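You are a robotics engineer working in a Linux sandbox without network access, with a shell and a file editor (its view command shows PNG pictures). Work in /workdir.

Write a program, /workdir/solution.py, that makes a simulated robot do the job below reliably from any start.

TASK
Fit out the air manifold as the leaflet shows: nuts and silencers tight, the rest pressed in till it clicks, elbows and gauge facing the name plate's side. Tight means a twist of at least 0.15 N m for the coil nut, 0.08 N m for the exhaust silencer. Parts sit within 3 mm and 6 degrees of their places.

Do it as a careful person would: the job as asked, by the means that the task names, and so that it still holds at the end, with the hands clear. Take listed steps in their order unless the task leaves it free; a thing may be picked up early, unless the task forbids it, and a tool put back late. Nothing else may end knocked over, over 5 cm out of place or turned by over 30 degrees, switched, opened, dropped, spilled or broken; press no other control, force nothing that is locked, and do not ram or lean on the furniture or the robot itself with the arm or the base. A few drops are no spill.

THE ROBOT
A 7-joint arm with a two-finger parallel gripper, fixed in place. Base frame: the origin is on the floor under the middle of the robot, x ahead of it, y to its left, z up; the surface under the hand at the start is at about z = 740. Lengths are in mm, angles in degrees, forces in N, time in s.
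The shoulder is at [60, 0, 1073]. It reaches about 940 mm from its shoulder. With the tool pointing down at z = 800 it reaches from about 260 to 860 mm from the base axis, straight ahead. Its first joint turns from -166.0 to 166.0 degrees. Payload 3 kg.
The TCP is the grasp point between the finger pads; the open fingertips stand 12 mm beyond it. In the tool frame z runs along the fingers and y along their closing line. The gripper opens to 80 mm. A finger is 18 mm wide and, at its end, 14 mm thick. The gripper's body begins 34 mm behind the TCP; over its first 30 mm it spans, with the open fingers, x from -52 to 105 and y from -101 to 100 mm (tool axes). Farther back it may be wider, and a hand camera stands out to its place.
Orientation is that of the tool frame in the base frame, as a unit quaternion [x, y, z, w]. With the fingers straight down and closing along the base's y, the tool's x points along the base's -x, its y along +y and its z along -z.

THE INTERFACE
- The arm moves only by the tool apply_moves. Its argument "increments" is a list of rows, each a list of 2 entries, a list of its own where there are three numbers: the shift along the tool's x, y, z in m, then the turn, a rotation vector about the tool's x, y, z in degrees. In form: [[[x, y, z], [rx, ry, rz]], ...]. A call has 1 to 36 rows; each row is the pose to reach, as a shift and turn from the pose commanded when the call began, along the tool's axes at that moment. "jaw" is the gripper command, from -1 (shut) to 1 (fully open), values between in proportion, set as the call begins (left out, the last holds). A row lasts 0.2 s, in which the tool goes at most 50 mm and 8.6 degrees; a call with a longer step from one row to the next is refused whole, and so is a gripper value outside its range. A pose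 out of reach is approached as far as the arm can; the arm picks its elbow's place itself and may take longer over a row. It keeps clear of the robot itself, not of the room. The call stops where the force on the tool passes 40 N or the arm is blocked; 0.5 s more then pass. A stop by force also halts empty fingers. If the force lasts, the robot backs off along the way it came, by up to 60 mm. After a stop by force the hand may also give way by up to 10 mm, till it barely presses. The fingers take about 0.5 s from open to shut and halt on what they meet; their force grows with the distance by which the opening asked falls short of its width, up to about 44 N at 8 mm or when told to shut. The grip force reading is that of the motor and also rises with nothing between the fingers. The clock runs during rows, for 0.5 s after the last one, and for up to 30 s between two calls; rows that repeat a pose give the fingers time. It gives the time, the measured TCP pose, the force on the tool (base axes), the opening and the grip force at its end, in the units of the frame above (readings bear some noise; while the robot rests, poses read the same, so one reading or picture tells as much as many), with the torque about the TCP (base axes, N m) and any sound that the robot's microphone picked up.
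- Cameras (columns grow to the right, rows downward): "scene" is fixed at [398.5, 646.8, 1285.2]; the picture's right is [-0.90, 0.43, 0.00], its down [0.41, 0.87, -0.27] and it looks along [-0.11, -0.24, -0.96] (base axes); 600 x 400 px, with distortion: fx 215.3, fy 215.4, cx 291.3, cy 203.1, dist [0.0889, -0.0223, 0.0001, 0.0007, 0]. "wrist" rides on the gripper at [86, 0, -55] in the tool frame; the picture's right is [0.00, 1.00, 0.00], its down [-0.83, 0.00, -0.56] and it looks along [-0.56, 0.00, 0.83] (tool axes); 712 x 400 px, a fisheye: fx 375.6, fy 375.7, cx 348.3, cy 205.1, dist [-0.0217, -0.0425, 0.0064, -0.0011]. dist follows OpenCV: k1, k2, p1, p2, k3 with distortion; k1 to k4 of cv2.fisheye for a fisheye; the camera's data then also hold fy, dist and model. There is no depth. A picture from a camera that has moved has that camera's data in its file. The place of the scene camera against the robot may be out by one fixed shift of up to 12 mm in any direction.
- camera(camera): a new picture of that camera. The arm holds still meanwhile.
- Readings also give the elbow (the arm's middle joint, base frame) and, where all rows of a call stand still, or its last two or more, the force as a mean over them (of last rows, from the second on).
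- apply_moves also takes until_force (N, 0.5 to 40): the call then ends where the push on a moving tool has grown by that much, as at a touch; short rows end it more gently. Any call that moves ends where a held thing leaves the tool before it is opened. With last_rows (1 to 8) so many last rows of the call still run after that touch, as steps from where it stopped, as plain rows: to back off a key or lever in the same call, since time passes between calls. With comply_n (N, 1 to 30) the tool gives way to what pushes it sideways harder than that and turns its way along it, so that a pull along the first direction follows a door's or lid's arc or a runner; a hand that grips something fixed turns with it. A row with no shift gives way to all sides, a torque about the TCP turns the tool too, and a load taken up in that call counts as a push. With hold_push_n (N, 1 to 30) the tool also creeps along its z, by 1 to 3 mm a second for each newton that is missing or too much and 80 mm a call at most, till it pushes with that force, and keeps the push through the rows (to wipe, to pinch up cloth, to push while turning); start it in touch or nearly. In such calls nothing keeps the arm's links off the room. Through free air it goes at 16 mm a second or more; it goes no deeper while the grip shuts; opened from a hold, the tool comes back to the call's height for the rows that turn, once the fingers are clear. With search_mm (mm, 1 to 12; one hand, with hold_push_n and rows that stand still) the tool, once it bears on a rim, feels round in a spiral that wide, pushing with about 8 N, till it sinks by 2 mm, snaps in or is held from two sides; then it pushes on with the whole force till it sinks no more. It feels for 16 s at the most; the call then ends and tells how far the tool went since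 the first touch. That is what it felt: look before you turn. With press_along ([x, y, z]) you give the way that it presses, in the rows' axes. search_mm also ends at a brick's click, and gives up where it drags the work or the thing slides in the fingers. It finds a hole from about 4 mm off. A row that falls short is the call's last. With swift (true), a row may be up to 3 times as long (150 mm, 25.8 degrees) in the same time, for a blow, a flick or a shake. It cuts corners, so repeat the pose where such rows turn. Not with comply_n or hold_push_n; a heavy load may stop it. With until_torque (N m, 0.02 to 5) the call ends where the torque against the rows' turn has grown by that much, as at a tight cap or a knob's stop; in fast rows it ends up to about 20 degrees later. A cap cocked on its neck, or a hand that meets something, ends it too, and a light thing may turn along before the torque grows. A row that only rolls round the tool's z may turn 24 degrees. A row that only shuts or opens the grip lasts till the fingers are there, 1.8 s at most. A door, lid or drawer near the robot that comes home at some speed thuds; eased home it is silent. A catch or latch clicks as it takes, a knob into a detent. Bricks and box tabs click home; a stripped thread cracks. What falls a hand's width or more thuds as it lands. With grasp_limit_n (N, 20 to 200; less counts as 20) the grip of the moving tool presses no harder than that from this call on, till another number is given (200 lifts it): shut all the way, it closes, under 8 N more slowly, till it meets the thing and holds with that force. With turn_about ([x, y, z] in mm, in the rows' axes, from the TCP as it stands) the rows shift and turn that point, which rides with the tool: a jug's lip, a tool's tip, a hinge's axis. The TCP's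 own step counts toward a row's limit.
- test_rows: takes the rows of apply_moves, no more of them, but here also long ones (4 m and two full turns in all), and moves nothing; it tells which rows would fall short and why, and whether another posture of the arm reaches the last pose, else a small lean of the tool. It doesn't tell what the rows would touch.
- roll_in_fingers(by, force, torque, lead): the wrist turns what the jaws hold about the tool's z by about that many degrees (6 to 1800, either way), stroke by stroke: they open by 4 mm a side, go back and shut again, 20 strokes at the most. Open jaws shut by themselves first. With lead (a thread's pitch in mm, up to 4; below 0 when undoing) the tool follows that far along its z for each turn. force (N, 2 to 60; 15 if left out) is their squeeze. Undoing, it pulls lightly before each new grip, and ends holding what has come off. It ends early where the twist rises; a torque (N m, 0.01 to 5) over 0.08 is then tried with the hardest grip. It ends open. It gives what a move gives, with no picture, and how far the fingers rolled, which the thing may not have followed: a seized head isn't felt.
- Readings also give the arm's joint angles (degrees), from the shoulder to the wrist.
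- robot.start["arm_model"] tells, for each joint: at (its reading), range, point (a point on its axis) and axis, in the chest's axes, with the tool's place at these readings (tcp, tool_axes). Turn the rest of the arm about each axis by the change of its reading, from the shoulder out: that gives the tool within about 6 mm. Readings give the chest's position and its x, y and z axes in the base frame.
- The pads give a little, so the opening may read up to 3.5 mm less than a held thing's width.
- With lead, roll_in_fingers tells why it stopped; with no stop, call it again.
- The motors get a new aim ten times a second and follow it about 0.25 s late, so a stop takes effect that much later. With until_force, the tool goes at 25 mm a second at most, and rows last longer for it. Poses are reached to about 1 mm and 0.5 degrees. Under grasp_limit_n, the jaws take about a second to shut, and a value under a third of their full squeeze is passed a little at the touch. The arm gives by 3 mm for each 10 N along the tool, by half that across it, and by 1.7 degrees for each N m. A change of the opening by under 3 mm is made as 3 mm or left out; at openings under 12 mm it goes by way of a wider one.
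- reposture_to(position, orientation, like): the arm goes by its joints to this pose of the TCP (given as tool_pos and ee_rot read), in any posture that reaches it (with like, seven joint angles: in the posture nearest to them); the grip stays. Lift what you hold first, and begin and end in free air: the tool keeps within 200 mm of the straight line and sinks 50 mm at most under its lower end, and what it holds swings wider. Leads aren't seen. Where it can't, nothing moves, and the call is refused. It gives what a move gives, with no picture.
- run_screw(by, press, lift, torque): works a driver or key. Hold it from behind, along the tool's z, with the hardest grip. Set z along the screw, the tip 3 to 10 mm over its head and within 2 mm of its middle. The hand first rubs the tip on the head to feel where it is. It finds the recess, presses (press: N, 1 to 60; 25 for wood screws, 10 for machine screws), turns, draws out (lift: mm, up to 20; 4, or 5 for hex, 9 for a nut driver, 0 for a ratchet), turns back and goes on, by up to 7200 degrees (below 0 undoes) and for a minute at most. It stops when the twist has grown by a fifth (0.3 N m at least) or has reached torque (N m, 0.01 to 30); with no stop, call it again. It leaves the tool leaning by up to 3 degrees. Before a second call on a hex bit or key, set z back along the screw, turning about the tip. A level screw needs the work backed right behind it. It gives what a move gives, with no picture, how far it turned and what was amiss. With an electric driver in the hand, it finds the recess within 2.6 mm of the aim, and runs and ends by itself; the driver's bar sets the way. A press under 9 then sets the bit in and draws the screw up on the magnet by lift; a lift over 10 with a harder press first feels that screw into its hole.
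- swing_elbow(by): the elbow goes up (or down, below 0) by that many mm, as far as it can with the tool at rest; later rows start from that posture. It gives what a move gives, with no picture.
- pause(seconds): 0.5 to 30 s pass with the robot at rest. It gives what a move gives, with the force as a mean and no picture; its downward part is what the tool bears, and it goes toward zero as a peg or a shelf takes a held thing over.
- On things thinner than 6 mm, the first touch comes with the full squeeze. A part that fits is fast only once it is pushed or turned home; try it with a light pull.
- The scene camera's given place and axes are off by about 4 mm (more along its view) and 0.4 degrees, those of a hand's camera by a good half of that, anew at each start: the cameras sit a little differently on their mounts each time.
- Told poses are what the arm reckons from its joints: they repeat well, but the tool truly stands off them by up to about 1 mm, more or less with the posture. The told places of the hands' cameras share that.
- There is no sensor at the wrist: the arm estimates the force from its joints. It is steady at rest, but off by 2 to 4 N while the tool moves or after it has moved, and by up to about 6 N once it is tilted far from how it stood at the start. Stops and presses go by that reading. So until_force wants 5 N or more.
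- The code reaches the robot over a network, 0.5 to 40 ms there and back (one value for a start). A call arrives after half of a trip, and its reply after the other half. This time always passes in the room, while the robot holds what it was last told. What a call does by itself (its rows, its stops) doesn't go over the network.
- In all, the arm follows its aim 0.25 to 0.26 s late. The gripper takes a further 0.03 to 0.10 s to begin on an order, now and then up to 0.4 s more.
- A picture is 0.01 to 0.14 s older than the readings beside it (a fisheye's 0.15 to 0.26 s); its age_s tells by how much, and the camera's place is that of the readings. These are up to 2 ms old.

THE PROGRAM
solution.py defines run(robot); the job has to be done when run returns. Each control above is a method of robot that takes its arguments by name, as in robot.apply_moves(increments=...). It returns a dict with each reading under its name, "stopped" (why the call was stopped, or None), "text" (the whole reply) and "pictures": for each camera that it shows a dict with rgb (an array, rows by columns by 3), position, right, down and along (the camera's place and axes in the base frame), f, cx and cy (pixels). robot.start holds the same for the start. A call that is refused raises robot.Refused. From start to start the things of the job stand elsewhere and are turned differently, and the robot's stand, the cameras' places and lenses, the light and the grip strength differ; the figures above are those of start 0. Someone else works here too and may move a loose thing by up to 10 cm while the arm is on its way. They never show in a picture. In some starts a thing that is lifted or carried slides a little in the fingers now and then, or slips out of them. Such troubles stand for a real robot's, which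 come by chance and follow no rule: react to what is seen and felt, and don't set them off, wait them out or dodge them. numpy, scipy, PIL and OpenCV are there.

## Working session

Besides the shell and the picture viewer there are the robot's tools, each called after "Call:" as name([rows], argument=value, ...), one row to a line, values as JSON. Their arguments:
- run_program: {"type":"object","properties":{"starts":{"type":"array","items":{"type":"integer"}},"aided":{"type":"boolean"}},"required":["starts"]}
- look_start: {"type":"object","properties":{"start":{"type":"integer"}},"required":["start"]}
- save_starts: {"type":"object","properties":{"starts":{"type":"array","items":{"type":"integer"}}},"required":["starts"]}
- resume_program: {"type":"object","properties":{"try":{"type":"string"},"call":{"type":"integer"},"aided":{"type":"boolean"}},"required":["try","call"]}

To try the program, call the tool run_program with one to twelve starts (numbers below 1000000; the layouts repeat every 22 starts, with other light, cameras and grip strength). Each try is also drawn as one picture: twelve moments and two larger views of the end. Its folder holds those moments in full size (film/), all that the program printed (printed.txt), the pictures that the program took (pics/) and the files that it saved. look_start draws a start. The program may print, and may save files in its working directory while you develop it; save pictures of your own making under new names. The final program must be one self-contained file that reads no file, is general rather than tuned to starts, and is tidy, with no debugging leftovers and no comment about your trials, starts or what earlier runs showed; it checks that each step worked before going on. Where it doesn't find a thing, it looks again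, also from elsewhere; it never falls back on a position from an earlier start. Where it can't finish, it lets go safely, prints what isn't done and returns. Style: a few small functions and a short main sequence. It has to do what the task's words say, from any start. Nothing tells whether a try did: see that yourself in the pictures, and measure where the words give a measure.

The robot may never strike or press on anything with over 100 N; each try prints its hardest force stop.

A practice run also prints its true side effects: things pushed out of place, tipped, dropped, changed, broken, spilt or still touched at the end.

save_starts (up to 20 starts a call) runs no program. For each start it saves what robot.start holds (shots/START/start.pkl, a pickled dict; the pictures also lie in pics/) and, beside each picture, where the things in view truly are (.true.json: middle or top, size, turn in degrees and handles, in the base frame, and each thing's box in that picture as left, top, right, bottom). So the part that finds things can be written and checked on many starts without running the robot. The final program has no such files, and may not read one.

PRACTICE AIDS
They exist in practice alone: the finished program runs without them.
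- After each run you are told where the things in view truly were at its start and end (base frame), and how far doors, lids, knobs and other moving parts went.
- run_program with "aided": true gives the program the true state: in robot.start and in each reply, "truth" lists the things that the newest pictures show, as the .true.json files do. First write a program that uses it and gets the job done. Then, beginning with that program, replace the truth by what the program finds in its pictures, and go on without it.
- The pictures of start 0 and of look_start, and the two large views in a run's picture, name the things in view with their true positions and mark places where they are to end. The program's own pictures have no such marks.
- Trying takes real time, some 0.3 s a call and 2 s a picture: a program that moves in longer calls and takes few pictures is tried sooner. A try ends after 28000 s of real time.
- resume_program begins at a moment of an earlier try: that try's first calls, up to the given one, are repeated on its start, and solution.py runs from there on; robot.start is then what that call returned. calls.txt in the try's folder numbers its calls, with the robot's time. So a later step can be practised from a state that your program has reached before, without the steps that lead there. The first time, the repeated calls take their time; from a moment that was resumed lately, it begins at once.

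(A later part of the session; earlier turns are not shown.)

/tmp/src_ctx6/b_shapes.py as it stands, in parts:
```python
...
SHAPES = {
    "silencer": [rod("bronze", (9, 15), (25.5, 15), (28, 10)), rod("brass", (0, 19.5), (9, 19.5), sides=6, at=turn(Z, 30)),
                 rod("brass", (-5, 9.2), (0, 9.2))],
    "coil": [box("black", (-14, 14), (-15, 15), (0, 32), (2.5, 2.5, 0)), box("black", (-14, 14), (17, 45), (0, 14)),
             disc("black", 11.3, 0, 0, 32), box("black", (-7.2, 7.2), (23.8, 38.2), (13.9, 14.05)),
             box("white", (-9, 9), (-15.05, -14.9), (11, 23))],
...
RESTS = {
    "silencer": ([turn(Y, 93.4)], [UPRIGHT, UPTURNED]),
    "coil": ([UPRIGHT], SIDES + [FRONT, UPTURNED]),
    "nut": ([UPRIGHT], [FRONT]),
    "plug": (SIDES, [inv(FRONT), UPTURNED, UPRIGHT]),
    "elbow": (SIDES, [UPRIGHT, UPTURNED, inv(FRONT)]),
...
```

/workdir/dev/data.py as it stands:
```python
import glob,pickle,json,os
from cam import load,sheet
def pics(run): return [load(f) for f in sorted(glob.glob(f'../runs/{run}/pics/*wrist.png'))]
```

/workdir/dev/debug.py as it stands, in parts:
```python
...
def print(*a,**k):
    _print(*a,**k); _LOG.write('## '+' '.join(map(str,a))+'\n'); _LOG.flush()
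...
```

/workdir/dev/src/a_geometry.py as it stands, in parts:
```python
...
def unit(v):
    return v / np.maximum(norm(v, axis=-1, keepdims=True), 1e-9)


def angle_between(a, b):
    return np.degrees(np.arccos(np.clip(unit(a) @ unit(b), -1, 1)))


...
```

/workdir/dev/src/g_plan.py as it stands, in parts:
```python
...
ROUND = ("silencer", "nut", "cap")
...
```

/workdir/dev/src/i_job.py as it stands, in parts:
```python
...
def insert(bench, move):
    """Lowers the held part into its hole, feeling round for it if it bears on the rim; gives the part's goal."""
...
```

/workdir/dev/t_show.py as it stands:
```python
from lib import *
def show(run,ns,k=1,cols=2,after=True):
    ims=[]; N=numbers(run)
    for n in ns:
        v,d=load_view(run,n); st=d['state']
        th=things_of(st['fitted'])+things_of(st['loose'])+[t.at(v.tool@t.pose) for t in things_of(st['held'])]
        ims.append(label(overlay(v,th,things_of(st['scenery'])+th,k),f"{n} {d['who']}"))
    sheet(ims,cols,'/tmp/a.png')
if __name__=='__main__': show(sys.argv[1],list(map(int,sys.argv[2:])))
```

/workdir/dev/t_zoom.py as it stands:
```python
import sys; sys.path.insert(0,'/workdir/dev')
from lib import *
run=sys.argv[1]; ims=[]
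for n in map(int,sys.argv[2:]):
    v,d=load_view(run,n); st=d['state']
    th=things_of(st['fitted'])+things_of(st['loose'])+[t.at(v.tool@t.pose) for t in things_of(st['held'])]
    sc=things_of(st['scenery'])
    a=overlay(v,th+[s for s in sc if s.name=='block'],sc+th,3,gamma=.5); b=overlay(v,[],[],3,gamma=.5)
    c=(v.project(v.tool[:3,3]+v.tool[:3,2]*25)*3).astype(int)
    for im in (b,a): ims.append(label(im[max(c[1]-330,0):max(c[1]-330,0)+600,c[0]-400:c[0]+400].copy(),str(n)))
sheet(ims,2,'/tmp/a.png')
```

```bash
cd /workdir/dev; for s in 66 68 72 80; do awk -v s=$s '/^## MOVE/{m=$3" "$(NF-5)" "$(NF-4)" "($0~/-> block/?"block":"rack")} /^## picture .* sight/{printf "\n%s %s %s: ",s,$3,m} /fit <genexpr>/{sub(/.*tool axes /,""); gsub(/ +/," "); printf "%s | ",$0}' ../runs/017_start$s/log.txt | sed 's/agree //g' | grep -v "plug 0 0"| cut -c1-230; done
```

```text
66 99 silencer 30 -63 rack: [ 1.4 -0. 0.2] [ 0.1 4.2 -0. ] 0.56 | [ 0.8 -0.1 1. ] [0.1 5.2 0.1] 0.63 | [ 0.9 -0.1 1.3] [-0.1 5.6 -0.1] 0.72 | [ 1. 0.1 -0.1] [-0. 4.3 -0.3] 0.59 | 
66 120 silencer 0 0 block: [ 0. -0.7 -0.4] [-0.2 1.5 -0.1] 0.37 | [-2.2 -0.5 0.5] [-0.1 -2.7 -0. ] 0.17 | [ 1. -0.1 -0. ] [-0.3 -0.5 0. ] 0.18 | [ 3.1 -0.5 0. ] [-0.3 1.8 0. ] 0.20 | 
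66 215 silencer 25 -68 rack: [1.5 0.2 1. ] [ 0. 7.6 -0.1] 0.49 | [ 0.4 0. -0.2] [ 0. -3.5 0.2] 0.51 | [ 1. -0.4 0.4] [-0.1 3.2 0.1] 0.44 | [ 1.2 -0. 0.5] [-0.1 8.3 -0.2] 0.52 | 
66 240 silencer 0 0 block: [-0.3 0.2 0.6] [-0. 1.8 0.1] 0.68 | [ 0.5 0.2 -4.4] [ 0.1 -1.8 0.1] 0.51 | [0. 0.3 0.7] [-0.2 -0.8 0.3] 0.23 | [2.5 0.2 1.3] [ 0. -0.5 0.1] 0.56 | 
66 294 coil -5 -5 block: [ 0. 0.7 -0.3] [-0.4 -1. 0.2] 0.54 | [0. 0.7 0.1] [-0.1 0.3 0.1] 0.16 | [-0.7 0.7 0.4] [-0.2 -1.8 0.2] 0.20 | [0.4 0.7 3.9] [-0.2 3.3 0.2] 0.33 | 
66 314 coil 0 0 block: [ 0.4 -0. -0.5] [ 0.2 -1.1 -0. ] 0.54 | [ 0.3 -0. 0.7] [0.2 0.3 0.1] 0.18 | [-0.8 -0. -1.5] [ 0.1 -2.7 0.1] 0.19 | [1. 0. 2.3] [-0.1 8.4 -0.2] 0.19 | 
66 333 coil 0 0 block: [ 0.5 -0.1 -0.4] [-0.1 -1.2 0.1] 0.54 | [ 0. -0.1 -0.6] [-0. -0.8 0.1] 0.18 | [-0.7 -0.1 -1.6] [ 0. -3.4 0. ] 0.19 | [ 1.2 -0.1 2.5] [-0.1 8.7 -0.1] 0.18 | 
66 353 nut 0 0 block: [-1.2 0.1 0.1] [-0.2 -0.4 0. ] 0.79 | [ 0. -0.3 0.3] [-0.1 -2. -0. ] 0.18 | [ 0.4 -0.1 1.3] [ 0.1 -3.6 0. ] 0.31 | [2.2 0. 0.8] [ 0.1 12.4 -0. ] 0.21 | 
66 425 nut 0 0 block: [-0.2 0.2 -0. ] [ 0.1 -0.2 -0. ] 0.77 | [-0. -0.2 0.8] [-0. -2.2 0. ] 0.21 | [ 0.8 -0. 0.5] [0. 2.9 0. ] 0.16 | [ 0.8 0.2 -0.2] [ 0.2 4.9 -0. ] 0.18 | 
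66 504 nut 0 0 block: [-0.6 0.3 0.4] [-0.1 -0.6 -0. ] 0.78 | [0.4 0.1 0.8] [ 0. -1.5 -0. ] 0.12 | [-0.2 0.2 0.7] [ 0.1 3.1 -0. ] 0.12 | [ 0. -0.7 -0.3] [-0.3 2.3 0. ] 0.16 | 
66 582 plug 30 -60 rack: [ 0.4 -0.6 -0.5] [ 0.1 0.1 -0.4] 0.86 | [ 3.8 -0.6 -2.3] [ 0. 0.3 -0.4] 0.85 | [ 7.2 -0.6 -4. ] [-0.1 0.7 -0.4] 0.82 | [-3. -0.6 1.4] [ 0.1 -0.2 -0.4] 0.84 | 
66 612 plug 30 -60 rack: [ 1.8 0.6 -0.9] [-0. 2.5 0.3] 0.45 | [-0.4 0.1 0.1] [-0.3 -1.8 0.3] 0.43 | [ 2.8 0.1 -0.9] [-0. -0.3 0.1] 0.36 | [-1.5 0.5 0.8] [0.1 1.8 0.3] 0.43 | 
66 634 plug 30 -60 rack: [ 0.2 -0.8 -0. ] [-0. 0.1 -0.5] 0.78 | [ 3.6 -0.8 -1.8] [-0.1 0.5 -0.4] 0.78 | [ 6.9 -0.8 -3.6] [-0.2 0.8 -0.3] 0.75 | [-3.2 -0.8 1.7] [ 0. -0.4 -0.5] 0.77 | 
66 827 plug -50 40 rack: [ 1.2 0.5 -1. ] [0.1 1.4 0.2] 0.57 | [ 0.9 0.5 -1.1] [ 0.1 3.1 -0. ] 0.32 | [ 1.4 0.5 -1.1] [ 0.1 5.2 -0. ] 0.28 | [1.5 0.5 1.1] [ 0. -0.4 0.1] 0.50 | 
66 993 plug 30 -60 rack: [0.3 0.3 0.3] [-0. 1.2 0.3] 0.80 | [ 3.6 0.3 -1.6] [0. 1.3 0.3] 0.80 | [ 7. 0.4 -3.4] [0.1 1.5 0.2] 0.79 | [-3.2 0.3 1.9] [-0.1 0.4 0.3] 0.79 | 
66 1052 plug 30 -60 rack: [ 0.9 -0.9 -0.5] [-0.1 0.2 -0.4] 0.85 | [ 4.2 -0.9 -2.4] [-0.1 0.4 -0.4] 0.84 | [ 7.6 -0.9 -4.2] [-0.2 0.6 -0.4] 0.81 | [-2.6 -0.9 1.4] [-0. 0. -0.5] 0.84 | 

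68 80 silencer -50 43 rack: [-0.4 -0.3 0.3] [ 0.2 0.2 -0.2] 0.62 | [-0.4 -0.2 -2.1] [-0.1 -2.8 -0.1] 0.19 | [0.7 0.3 0.7] [-0. 0.9 0.1] 0.29 | [ 0. -0.2 -1.1] [ 0. 0. -0.1] 0.16 | 
68 97 silencer 0 0 block: [-1. -0.2 0.7] [-0.1 2. -0. ] 0.64 | [-2.8 -0.4 -0.6] [ 0. -7.8 -0. ] 0.19 | [-0. -0.1 0.2] [-0.1 -0.3 0.2] 0.26 | [ 2.2 -0.2 0.6] [ 0. -0.9 0.2] 0.51 | 
68 191 silencer 25 -68 rack: [-0.1 0.3 0.5] [ 0. -0.9 -0. ] 0.47 | [1.6 0.3 0.1] [ 0.1 3.8 -0. ] 0.30 | [1.3 0.3 1.2] [ 0. 7.5 -0.2] 0.54 | [-0.7 0.4 0.2] [ 0.1 -0. 0.1] 0.38 | 
68 210 silencer 0 0 block: [ 0.4 -0.5 -0.2] [-0.2 2.3 0. ] 0.37 | [-2.7 -0.4 -0.5] [-0.2 1.4 0.1] 0.25 | [0.5 0.1 0.4] [-0.2 -2.8 0. ] 0.16 | [ 2.1 -0.3 1.9] [-0.3 -0.9 -0. ] 0.36 | 
68 266 coil -30 -30 block: [0. 0.6 0.1] [ 0.1 -0.4 -0.2] 0.49 | [ 1.9 0.6 -3.2] [ 0.1 -0.3 -0.1] 0.48 | [-1.1 0.3 -1.9] [ 0.5 -4.8 0.4] 0.28 | [-2.9 -0.1 0.9] [ 1.1 -5.1 0.6] 0.37 | 
68 285 coil -25 -25 block: [ 0.4 -0. 0.4] [-0.1 -0.6 -0.1] 0.49 | [ 1.9 -0. -3.1] [-0.1 -0.6 -0.1] 0.50 | [-0.7 -0.2 -2.7] [ 0.3 -6.1 0.1] 0.26 | [-1.6 -0.5 -0.4] [ 0.2 -4.1 0.1] 0.20 | 
68 308 coil 0 0 block: [-0.2 -0.1 0.2] [-0.2 -0.5 0. ] 0.50 | [ 0.1 -0.1 1.2] [-0.2 1.6 -0.1] 0.20 | [-1.9 -0.1 -0.8] [-0.2 -4.9 -0. ] 0.21 | [ 0.2 -0.1 0.3] [ 0.2 3.5 -0.3] 0.15 | 
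68 352 nut 0 0 block: [-0.6 -0.3 0.7] [-0.1 0.1 -0. ] 0.68 | [-0.3 -0.5 0.8] [-0.1 4.4 -0. ] 0.12 | [-0.3 0.2 -2.3] [ 0. -3.9 -0. ] 0.16 | [-0.2 0.4 0.1] [ 0. 3.1 -0. ] 0.20 | 
68 428 nut 0 0 block: [-0.8 0.1 0.4] [ 0. -0.4 -0. ] 0.74 | [-0.1 -0.2 1. ] [-0.1 -2.3 0. ] 0.17 | [-0.1 -0.2 0.5] [-0. 2.3 -0. ] 0.15 | [ 0. 0. -1.4] [ 0.2 -0.5 -0. ] 0.19 | 
68 506 nut 0 0 block: [-0.9 0.5 1.1] [-0. -0.4 -0.1] 0.79 | [-0.1 -0.5 1.1] [ 0.1 2.9 -0. ] 0.15 | [-0.8 0.3 -1.6] [ 0.1 -3.6 -0. ] 0.16 | [ 0.1 -0.3 0.2] [-0.1 2.9 0. ] 0.17 | 
68 580 plug 30 -60 rack: [ 0.8 -0.7 0.2] [ 0.1 0.5 -0.6] 0.82 | [ 4.2 -0.7 -1.6] [ 0. 0.9 -0.6] 0.81 | [ 7.6 -0.7 -3.5] [-0. 1. -0.5] 0.80 | [-2.6 -0.8 1.9] [ 0.1 0.1 -0.6] 0.81 | 

72 118 silencer 25 -68 rack: [ 1.1 -0. 1.3] [0. 6.2 0. ] 0.53 | [ 1.1 -0. 1.9] [-0. 8.6 -0.1] 0.68 | [ 2.3 -0. 2. ] [-0. 9. -0.1] 0.71 | [ 0.1 -0. 1.2] [0. 5.6 0.1] 0.53 | 
72 142 silencer -55 38 rack: [-0.5 -0. 0.1] [ 0.2 -2.3 -0.1] 0.55 | [ 0.6 -0.2 -2.8] [ 0. -9.2 -0. ] 0.25 | [1. 0.4 0.9] [ 0.5 2.8 -0.5] 0.21 | [ 1.8 -0.2 -0.7] [ 0.1 -0.6 0. ] 0.22 | 
72 158 silencer 0 0 block: [ 0.6 -0.2 0.1] [-0.1 -0.4 0.2] 0.41 | [-2.3 -0.6 -0.7] [-0.1 -0.9 0.1] 0.27 | [ 1.2 0.3 -0.1] [ 0.1 -3.7 -0.1] 0.13 | [ 2.9 -0.1 1.5] [-0.1 -1. 0. ] 0.25 | 
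72 229 silencer -50 43 rack: [-0.2 0.2 0.4] [-0.1 -1.4 0.1] 0.60 | [ 0. 0.1 -2.3] [ 0. -12.7 -0. ] 0.21 | [0.6 0.7 1. ] [ 0. -0.8 0. ] 0.26 | [ 0.6 0.1 -1.3] [ 0.1 -0.6 -0.1] 0.16 | 
72 246 silencer 0 0 block: [ 0.4 0.4 -0.1] [-0.1 -1.7 0.1] 0.41 | [-1.9 0.2 -0.4] [0. 2.1 0. ] 0.25 | [2.1 0.3 0.1] [-0. 1.6 -0. ] 0.13 | [3.4 0.5 0.7] [-0. -3. 0.1] 0.24 | 
72 298 coil 0 0 block: [-0.3 -0.4 0.1] [ 0.1 -0.9 0. ] 0.52 | [-1.5 -0.3 -0.3] [-0.3 -3.9 0.1] 0.20 | [-1.7 -0.3 0. ] [-0. -3.7 -0.1] 0.20 | [-0.2 -0.3 0.2] [ 0.1 2.1 -0. ] 0.18 | 
72 318 coil 10 10 block: [-0.2 -0.1 0.3] [ 0. -0.2 0.1] 0.57 | [-0.8 -0.1 -0.6] [ 0.2 -2.6 0.1] 0.16 | [ 0.3 -0.1 -0.9] [ 0.1 1.8 -0.5] 0.11 | [-0.1 -0.1 0.3] [ 0.2 -1.1 -0.1] 0.22 | 
72 341 coil -5 -5 block: [ 0.1 0.3 -0.1] [-0.1 -1. 0.1] 0.49 | [-2.7 0.1 -2.3] [ 0.3 -9.7 0.1] 0.20 | [-0.4 0.3 -0.1] [-0.1 -1.3 0. ] 0.17 | [0.7 0.2 0.3] [0.1 4.4 0. ] 0.13 | 
72 361 nut 0 0 block: [-0.7 0.1 0.4] [ 0.1 -0.9 0. ] 0.77 | [-0.3 -0.3 0.5] [-0.1 3.2 0. ] 0.12 | [0.3 0.3 0.7] [0.1 4.5 0. ] 0.13 | [-0.9 0.9 0. ] [ 0.2 -0.1 -0. ] 0.21 | 
72 435 nut 0 0 block: [-0.6 0.1 0.4] [ 0.1 -0.7 0. ] 0.77 | [-0.5 -0.1 0.5] [-0. 3.8 -0. ] 0.16 | [0.7 0.5 1. ] [0.1 1.4 0. ] 0.15 | [ 0.5 0.3 -0.1] [ 0.1 2. -0. ] 0.19 | 
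72 526 nut 0 0 block: [-0.2 -0.5 0.5] [-0.1 0.2 0. ] 0.69 | [-0. 0.4 0.7] [ 0.1 -0.4 -0. ] 0.19 | [1.2 0.2 1.4] [ 0.1 -0.4 -0. ] 0.14 | [0.1 0.3 0.5] [-0.3 3. -0. ] 0.19 | 
72 606 plug 30 -60 rack: [-0.1 -0.2 0.1] [-0. -0.3 -0.2] 0.86 | [ 3.2 -0.2 -1.7] [-0.1 -0.1 -0.2] 0.85 | [ 6.6 -0.2 -3.4] [-0.1 0.3 -0.2] 0.83 | [-3.5 -0.2 2. ] [ 0. -0.5 -0.3] 0.85 | 
72 648 plug 30 -60 rack: [ 0.4 -0.6 -0.3] [-0.1 -0.2 -0.4] 0.85 | [ 3.8 -0.6 -2.1] [-0.2 0.1 -0.4] 0.84 | [ 7.2 -0.7 -3.8] [-0.2 0.6 -0.3] 0.80 | [-3. -0.6 1.4] [-0.1 -0.5 -0.4] 0.86 | 
72 865 plug -55 35 rack: [-2.5 0. 0. ] [ 0.2 -22.6 -0.1] 0.64 | [ 0.3 0. -2.2] [-0.2 -4.9 0.1] 0.20 | [-1.2 -0. -1.3] [-0.1 -5.2 0. ] 0.13 | [ 1. 0.1 -1.7] [-0.2 -2.9 0.1] 0.28 | 

80 80 silencer 30 -63 rack: [0.1 0.2 0.9] [-0. 1.4 0. ] 0.63 | [1.9 0.2 0.1] [-0. 0.3 0.1] 0.59 | [1.4 0.2 1. ] [-0.2 4.9 -0. ] 0.75 | [ 0. -0.3 0.4] [-0.1 3.2 -0.1] 0.52 | 
80 98 silencer 0 0 block: [ 0.4 0.1 -0.9] [ 0. -1.6 -0.3] 0.52 | [-3. -0.1 -0.7] [-0.1 -1.9 -0.3] 0.34 | [-0.3 0. 0.7] [-0.1 0.2 -0.1] 0.23 | [ 2.6 -0. 0.1] [ 0.1 -0.1 -0.4] 0.39 | 
80 153 silencer 25 -68 rack: [ 1.3 -0.2 0.8] [-0. 3.2 0. ] 0.55 | [ 1.4 -0.2 1.6] [-0.2 8.1 -0.3] 0.61 | [ 2. -0.1 2. ] [-0.2 8.8 -0.1] 0.76 | [ 0. -0.2 0.8] [-0.1 4.8 -0. ] 0.49 | 
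80 177 silencer -50 43 rack: [-0.1 0.4 0.2] [-0.2 1.1 0.3] 0.49 | [ 1.6 0.4 -3.2] [ 0.1 -6.7 -0.2] 0.22 | [0.8 0.2 0.9] [-0.1 3.1 0.1] 0.31 | [-0.8 0.4 -0.4] [ 0. 3.4 -0.2] 0.14 | 
80 194 silencer 0 0 block: [ 0.8 -0.2 -0.4] [ 0. -0.8 -0. ] 0.48 | [-1.1 -0.1 -2.1] [ 0.1 -1. -0. ] 0.35 | [0.9 0.1 0.8] [-0.1 -1.4 0.1] 0.19 | [ 3.8 -0.3 0.2] [-0.1 0.5 -0.2] 0.31 | 
80 250 coil 0 0 block: [0.2 0.6 0.3] [-0.2 -0.2 0.1] 0.60 | [ 0.1 0.7 -3.6] [-0.2 -0.1 0. ] 0.60 | [ 0.2 0.6 -0.4] [-0.3 -0.6 0.5] 0.15 | [1.1 0.5 0.1] [-0.5 5.2 0.4] 0.21 | 
80 273 coil 0 0 block: [-0.5 0.3 0.5] [-0.1 -0.3 0. ] 0.62 | [1.4 0.1 0.5] [0.2 5.7 0.1] 0.25 | [ 2.2 -0.5 -3.4] [ 0.1 -1. -0.3] 0.20 | [-0.5 0.2 4.5] [-0.1 -0.3 0. ] 0.62 | 
80 298 coil 0 0 block: [ 1.2 0.4 -0.2] [-0.4 0.9 0.3] 0.46 | [-0.8 0.1 1.7] [ 0. -0.9 -0. ] 0.18 | [-2.2 0.1 -0.8] [-0. -5.3 0. ] 0.21 | [-0. 0.1 0.6] [-0.1 3.5 0.1] 0.14 | 
80 321 nut 0 0 block: [-1. -0.2 0.8] [-0.1 -0.5 0. ] 0.77 | [0.1 0.5 1. ] [ 0.1 -1.9 0. ] 0.13 | [ 0.3 -0. -0.4] [ 0. 5.2 -0. ] 0.11 | [ 0.5 0.6 -0.4] [ 0.2 2.8 -0. ] 0.20 | 
80 396 nut 0 0 block: [-0.7 -0.3 0.5] [ 0. -0.3 0. ] 0.74 | [0.2 0.5 1. ] [ 0.2 -2.1 0. ] 0.25 | [-0.9 0.4 -1.8] [ 0.1 -2.2 0. ] 0.21 | [-0.1 0.6 -0.1] [-0.1 2.5 0. ] 0.21 | 
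80 469 nut 0 0 block: [-0.9 -0.1 0.9] [-0.2 -0.4 -0. ] 0.76 | [-0.3 1.3 0.4] [ 0.1 9.5 -0. ] 0.21 | [-0.8 1.1 0.1] [ 0.1 1.5 -0. ] 0.12 | [-1.2 0.6 -0.4] [-0.1 -1.2 0. ] 0.18 | 
80 543 plug 30 -60 rack: [ 0.4 -0.6 0.2] [-0.1 0.4 -0.4] 0.83 | [ 3.9 -0.6 -1.6] [-0.2 0.7 -0.3] 0.82 | [ 7.2 -0.6 -3.5] [-0.2 0.8 -0.3] 0.82 | [-3. -0.6 2. ] [-0.1 0.1 -0.4] 0.83 | 
```

```bash
cd /workdir/dev; python3 t_zoom.py 017_start72 118 && cp /tmp/a.png /tmp/a1.png; python3 t_show.py 017_start66 215 827; python3 - <<'E'
import cv2,numpy as np
a=cv2.imread('/tmp/a1.png'); b=cv2.imread('/tmp/a.png'); print(a.shape,b.shape)
b=cv2.resize(b,None,fx=a.shape[1]/b.shape[1],fy=a.shape[1]/b.shape[1]); cv2.imwrite('/tmp/a.png',np.vstack([a,b[:,:a.shape[1]]]))
E
```

```text
(600, 1600, 3) (400, 1424, 3)
```

View /tmp/a.png

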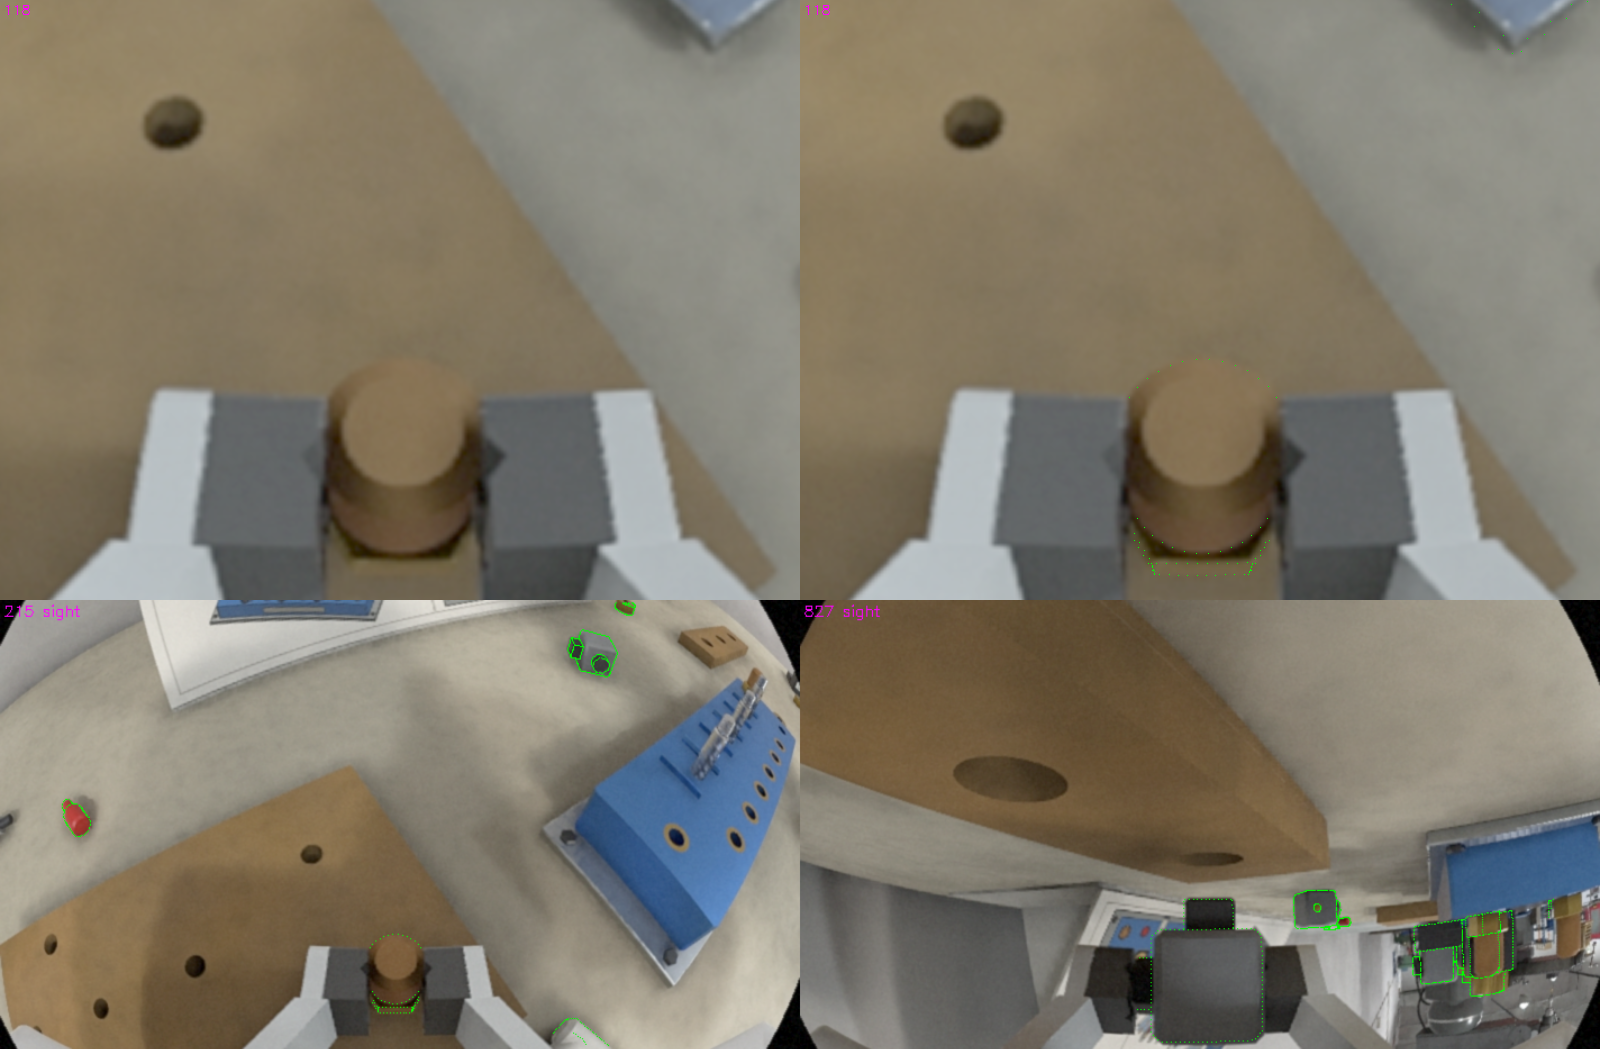

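```bash
cd /workdir/dev; cat > /tmp/h.py <<'E'
import sys; sys.path.insert(0,'/workdir/dev')
from lib import *
rng=np.random.default_rng(0)
for kind,S in SHAPES.items():
    P=np.vstack([s.corners for s in S]); V=[ConvexHull(s.corners).volume*(3 if s.colour in('brass','bronze') and kind=='gauge' else 1) for s in S]
    com=np.average([s.centre for s in S],0,V)
    D=unit(rng.normal(size=(1500,3)))
    for it in range(500):  # roll downhill
        h=(D@(P-com).T); k=h.argmax(1); g=(P-com)[k]; g=g-D*(g*D).sum(1,keepdims=True); D=unit(D-g*0.004*(1-it/510))
    groups=[]
    for d in D:
        if kind in ROUND: d=np.array([np.hypot(*d[:2]),0,d[2]])
        for g in groups:
            if angle_between(g[0],d)<6: g[1]+=1; break
        else: groups.append([d,1])
    print(kind,com)
    for d,n in sorted(groups,key=lambda g:-g[1]):
        if n>7:
            known=min(angle_between(-T[2,:3] if kind not in ROUND else np.array([np.hypot(*T[2,:2]),0,-T[2,2]]),d) for T in RESTS[kind][0]+RESTS[kind][1])
            print('   down',d.round(2).tolist(),f'{n/15:.0f}% height {(d@(P-com).T).max():.1f} off known {known:.0f}')
E
python3 /tmp/h.py
```

```text
silencer [ 0.   0.  11.9]
   down [1.0, 0.0, 0.06] 96% height 8.3 off known 0
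   down [0.0, 0.0, 1.0] 2% height 16.1 off known 0
   down [0.0, 0.0, -1.0] 2% height 16.9 off known 0
coil [ 0.   9.1 13.4]
   down [1.0, -0.0, -0.0] 25% height 14.0 off known 0
   down [-1.0, -0.0, -0.0] 22% height 14.0 off known 0
   down [-0.0, 0.0, -1.0] 19% height 13.4 off known 0
   down [0.0, 0.51, 0.86] 14% height 19.0 off known 31
   down [-0.0, 0.01, 1.0] 11% height 18.7 off known 0
   down [0.0, -1.0, -0.0] 8% height 24.1 off known 0
nut [0. 0. 6.]
   down [1.0, 0.0, -0.0] 46% height 11.3 off known 0
   down [0.0, 0.0, -1.0] 28% height 6.0 off known 0
   down [0.0, 0.0, 1.0] 26% height 6.0 off known 90
plug [ 0.   1.2 12.2]
   down [1.0, -0.0, -0.0] 19% height 13.0 off known 0
   down [-1.0, 0.0, 0.0] 19% height 13.0 off known 0
   down [0.0, -1.0, -0.0] 16% height 13.1 off known 90
   down [-0.0, 0.04, 1.0] 13% height 14.4 off known 2
   down [0.0, 0.75, -0.66] 8% height 16.5 off known 41
   down [0.75, 0.66, -0.0] 4% height 16.4 off known 41
   down [0.0, 0.64, 0.77] 3% height 17.2 off known 40
   down [0.0, 1.0, 0.0] 3% height 17.5 off known 0
   down [-0.0, 0.0, -1.0] 3% height 19.7 off known 0
   down [-0.75, 0.66, -0.0] 3% height 16.4 off known 41
   down [0.71, -0.71, 0.0] 2% height 17.2 off known 45
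   down [0.71, 0.0, 0.71] 1% height 17.9 off known 45
   down [0.0, -0.71, 0.71] 1% height 17.9 off known 45
   down [-0.71, 0.0, 0.71] 1% height 17.9 off known 45
   down [-0.71, -0.71, 0.0] 1% height 17.2 off known 45
   down [-0.37, 0.85, 0.37] 1% height 18.8 off known 32
   down [0.37, 0.85, 0.37] 1% height 18.8 off known 32
   down [-0.36, 0.86, -0.36] 1% height 17.9 off known 30
elbow [ 0.  -4.9 12.1]
   down [-1.0, -0.01, 0.0] 44% height 7.0 off known 1
   down [1.0, -0.01, -0.0] 43% height 7.0 off known 1
   down [0.01, -0.08, 1.0] 8% height 11.8 off known 5
   down [0.16, 0.99, 0.0] 2% height 11.7 off known 9
   down [-0.16, 0.99, -0.0] 2% height 11.7 off known 9
   down [0.0, -1.0, -0.0] 1% height 18.1 off known 90
cap [0.  0.  4.9]
   down [1.0, 0.0, 0.0] 92% height 7.0 off known 0
   down [0.0, 0.0, 1.0] 8% height 11.1 off known 0
gauge [ 0.   0.  25.2]
   down [0.0, -1.0, -0.0] 35% height 10.1 off known 0
   down [-0.0, 1.0, -0.0] 32% height 10.1 off known 0
   down [0.93, 0.0, -0.36] 16% height 17.5 off known 90
   down [-0.93, 0.0, -0.36] 14% height 17.5 off known 90
   down [0.1, -0.0, 1.0] 1% height 27.9 off known 90
   down [-0.1, -0.0, 1.0] 1% height 27.9 off known 90
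```

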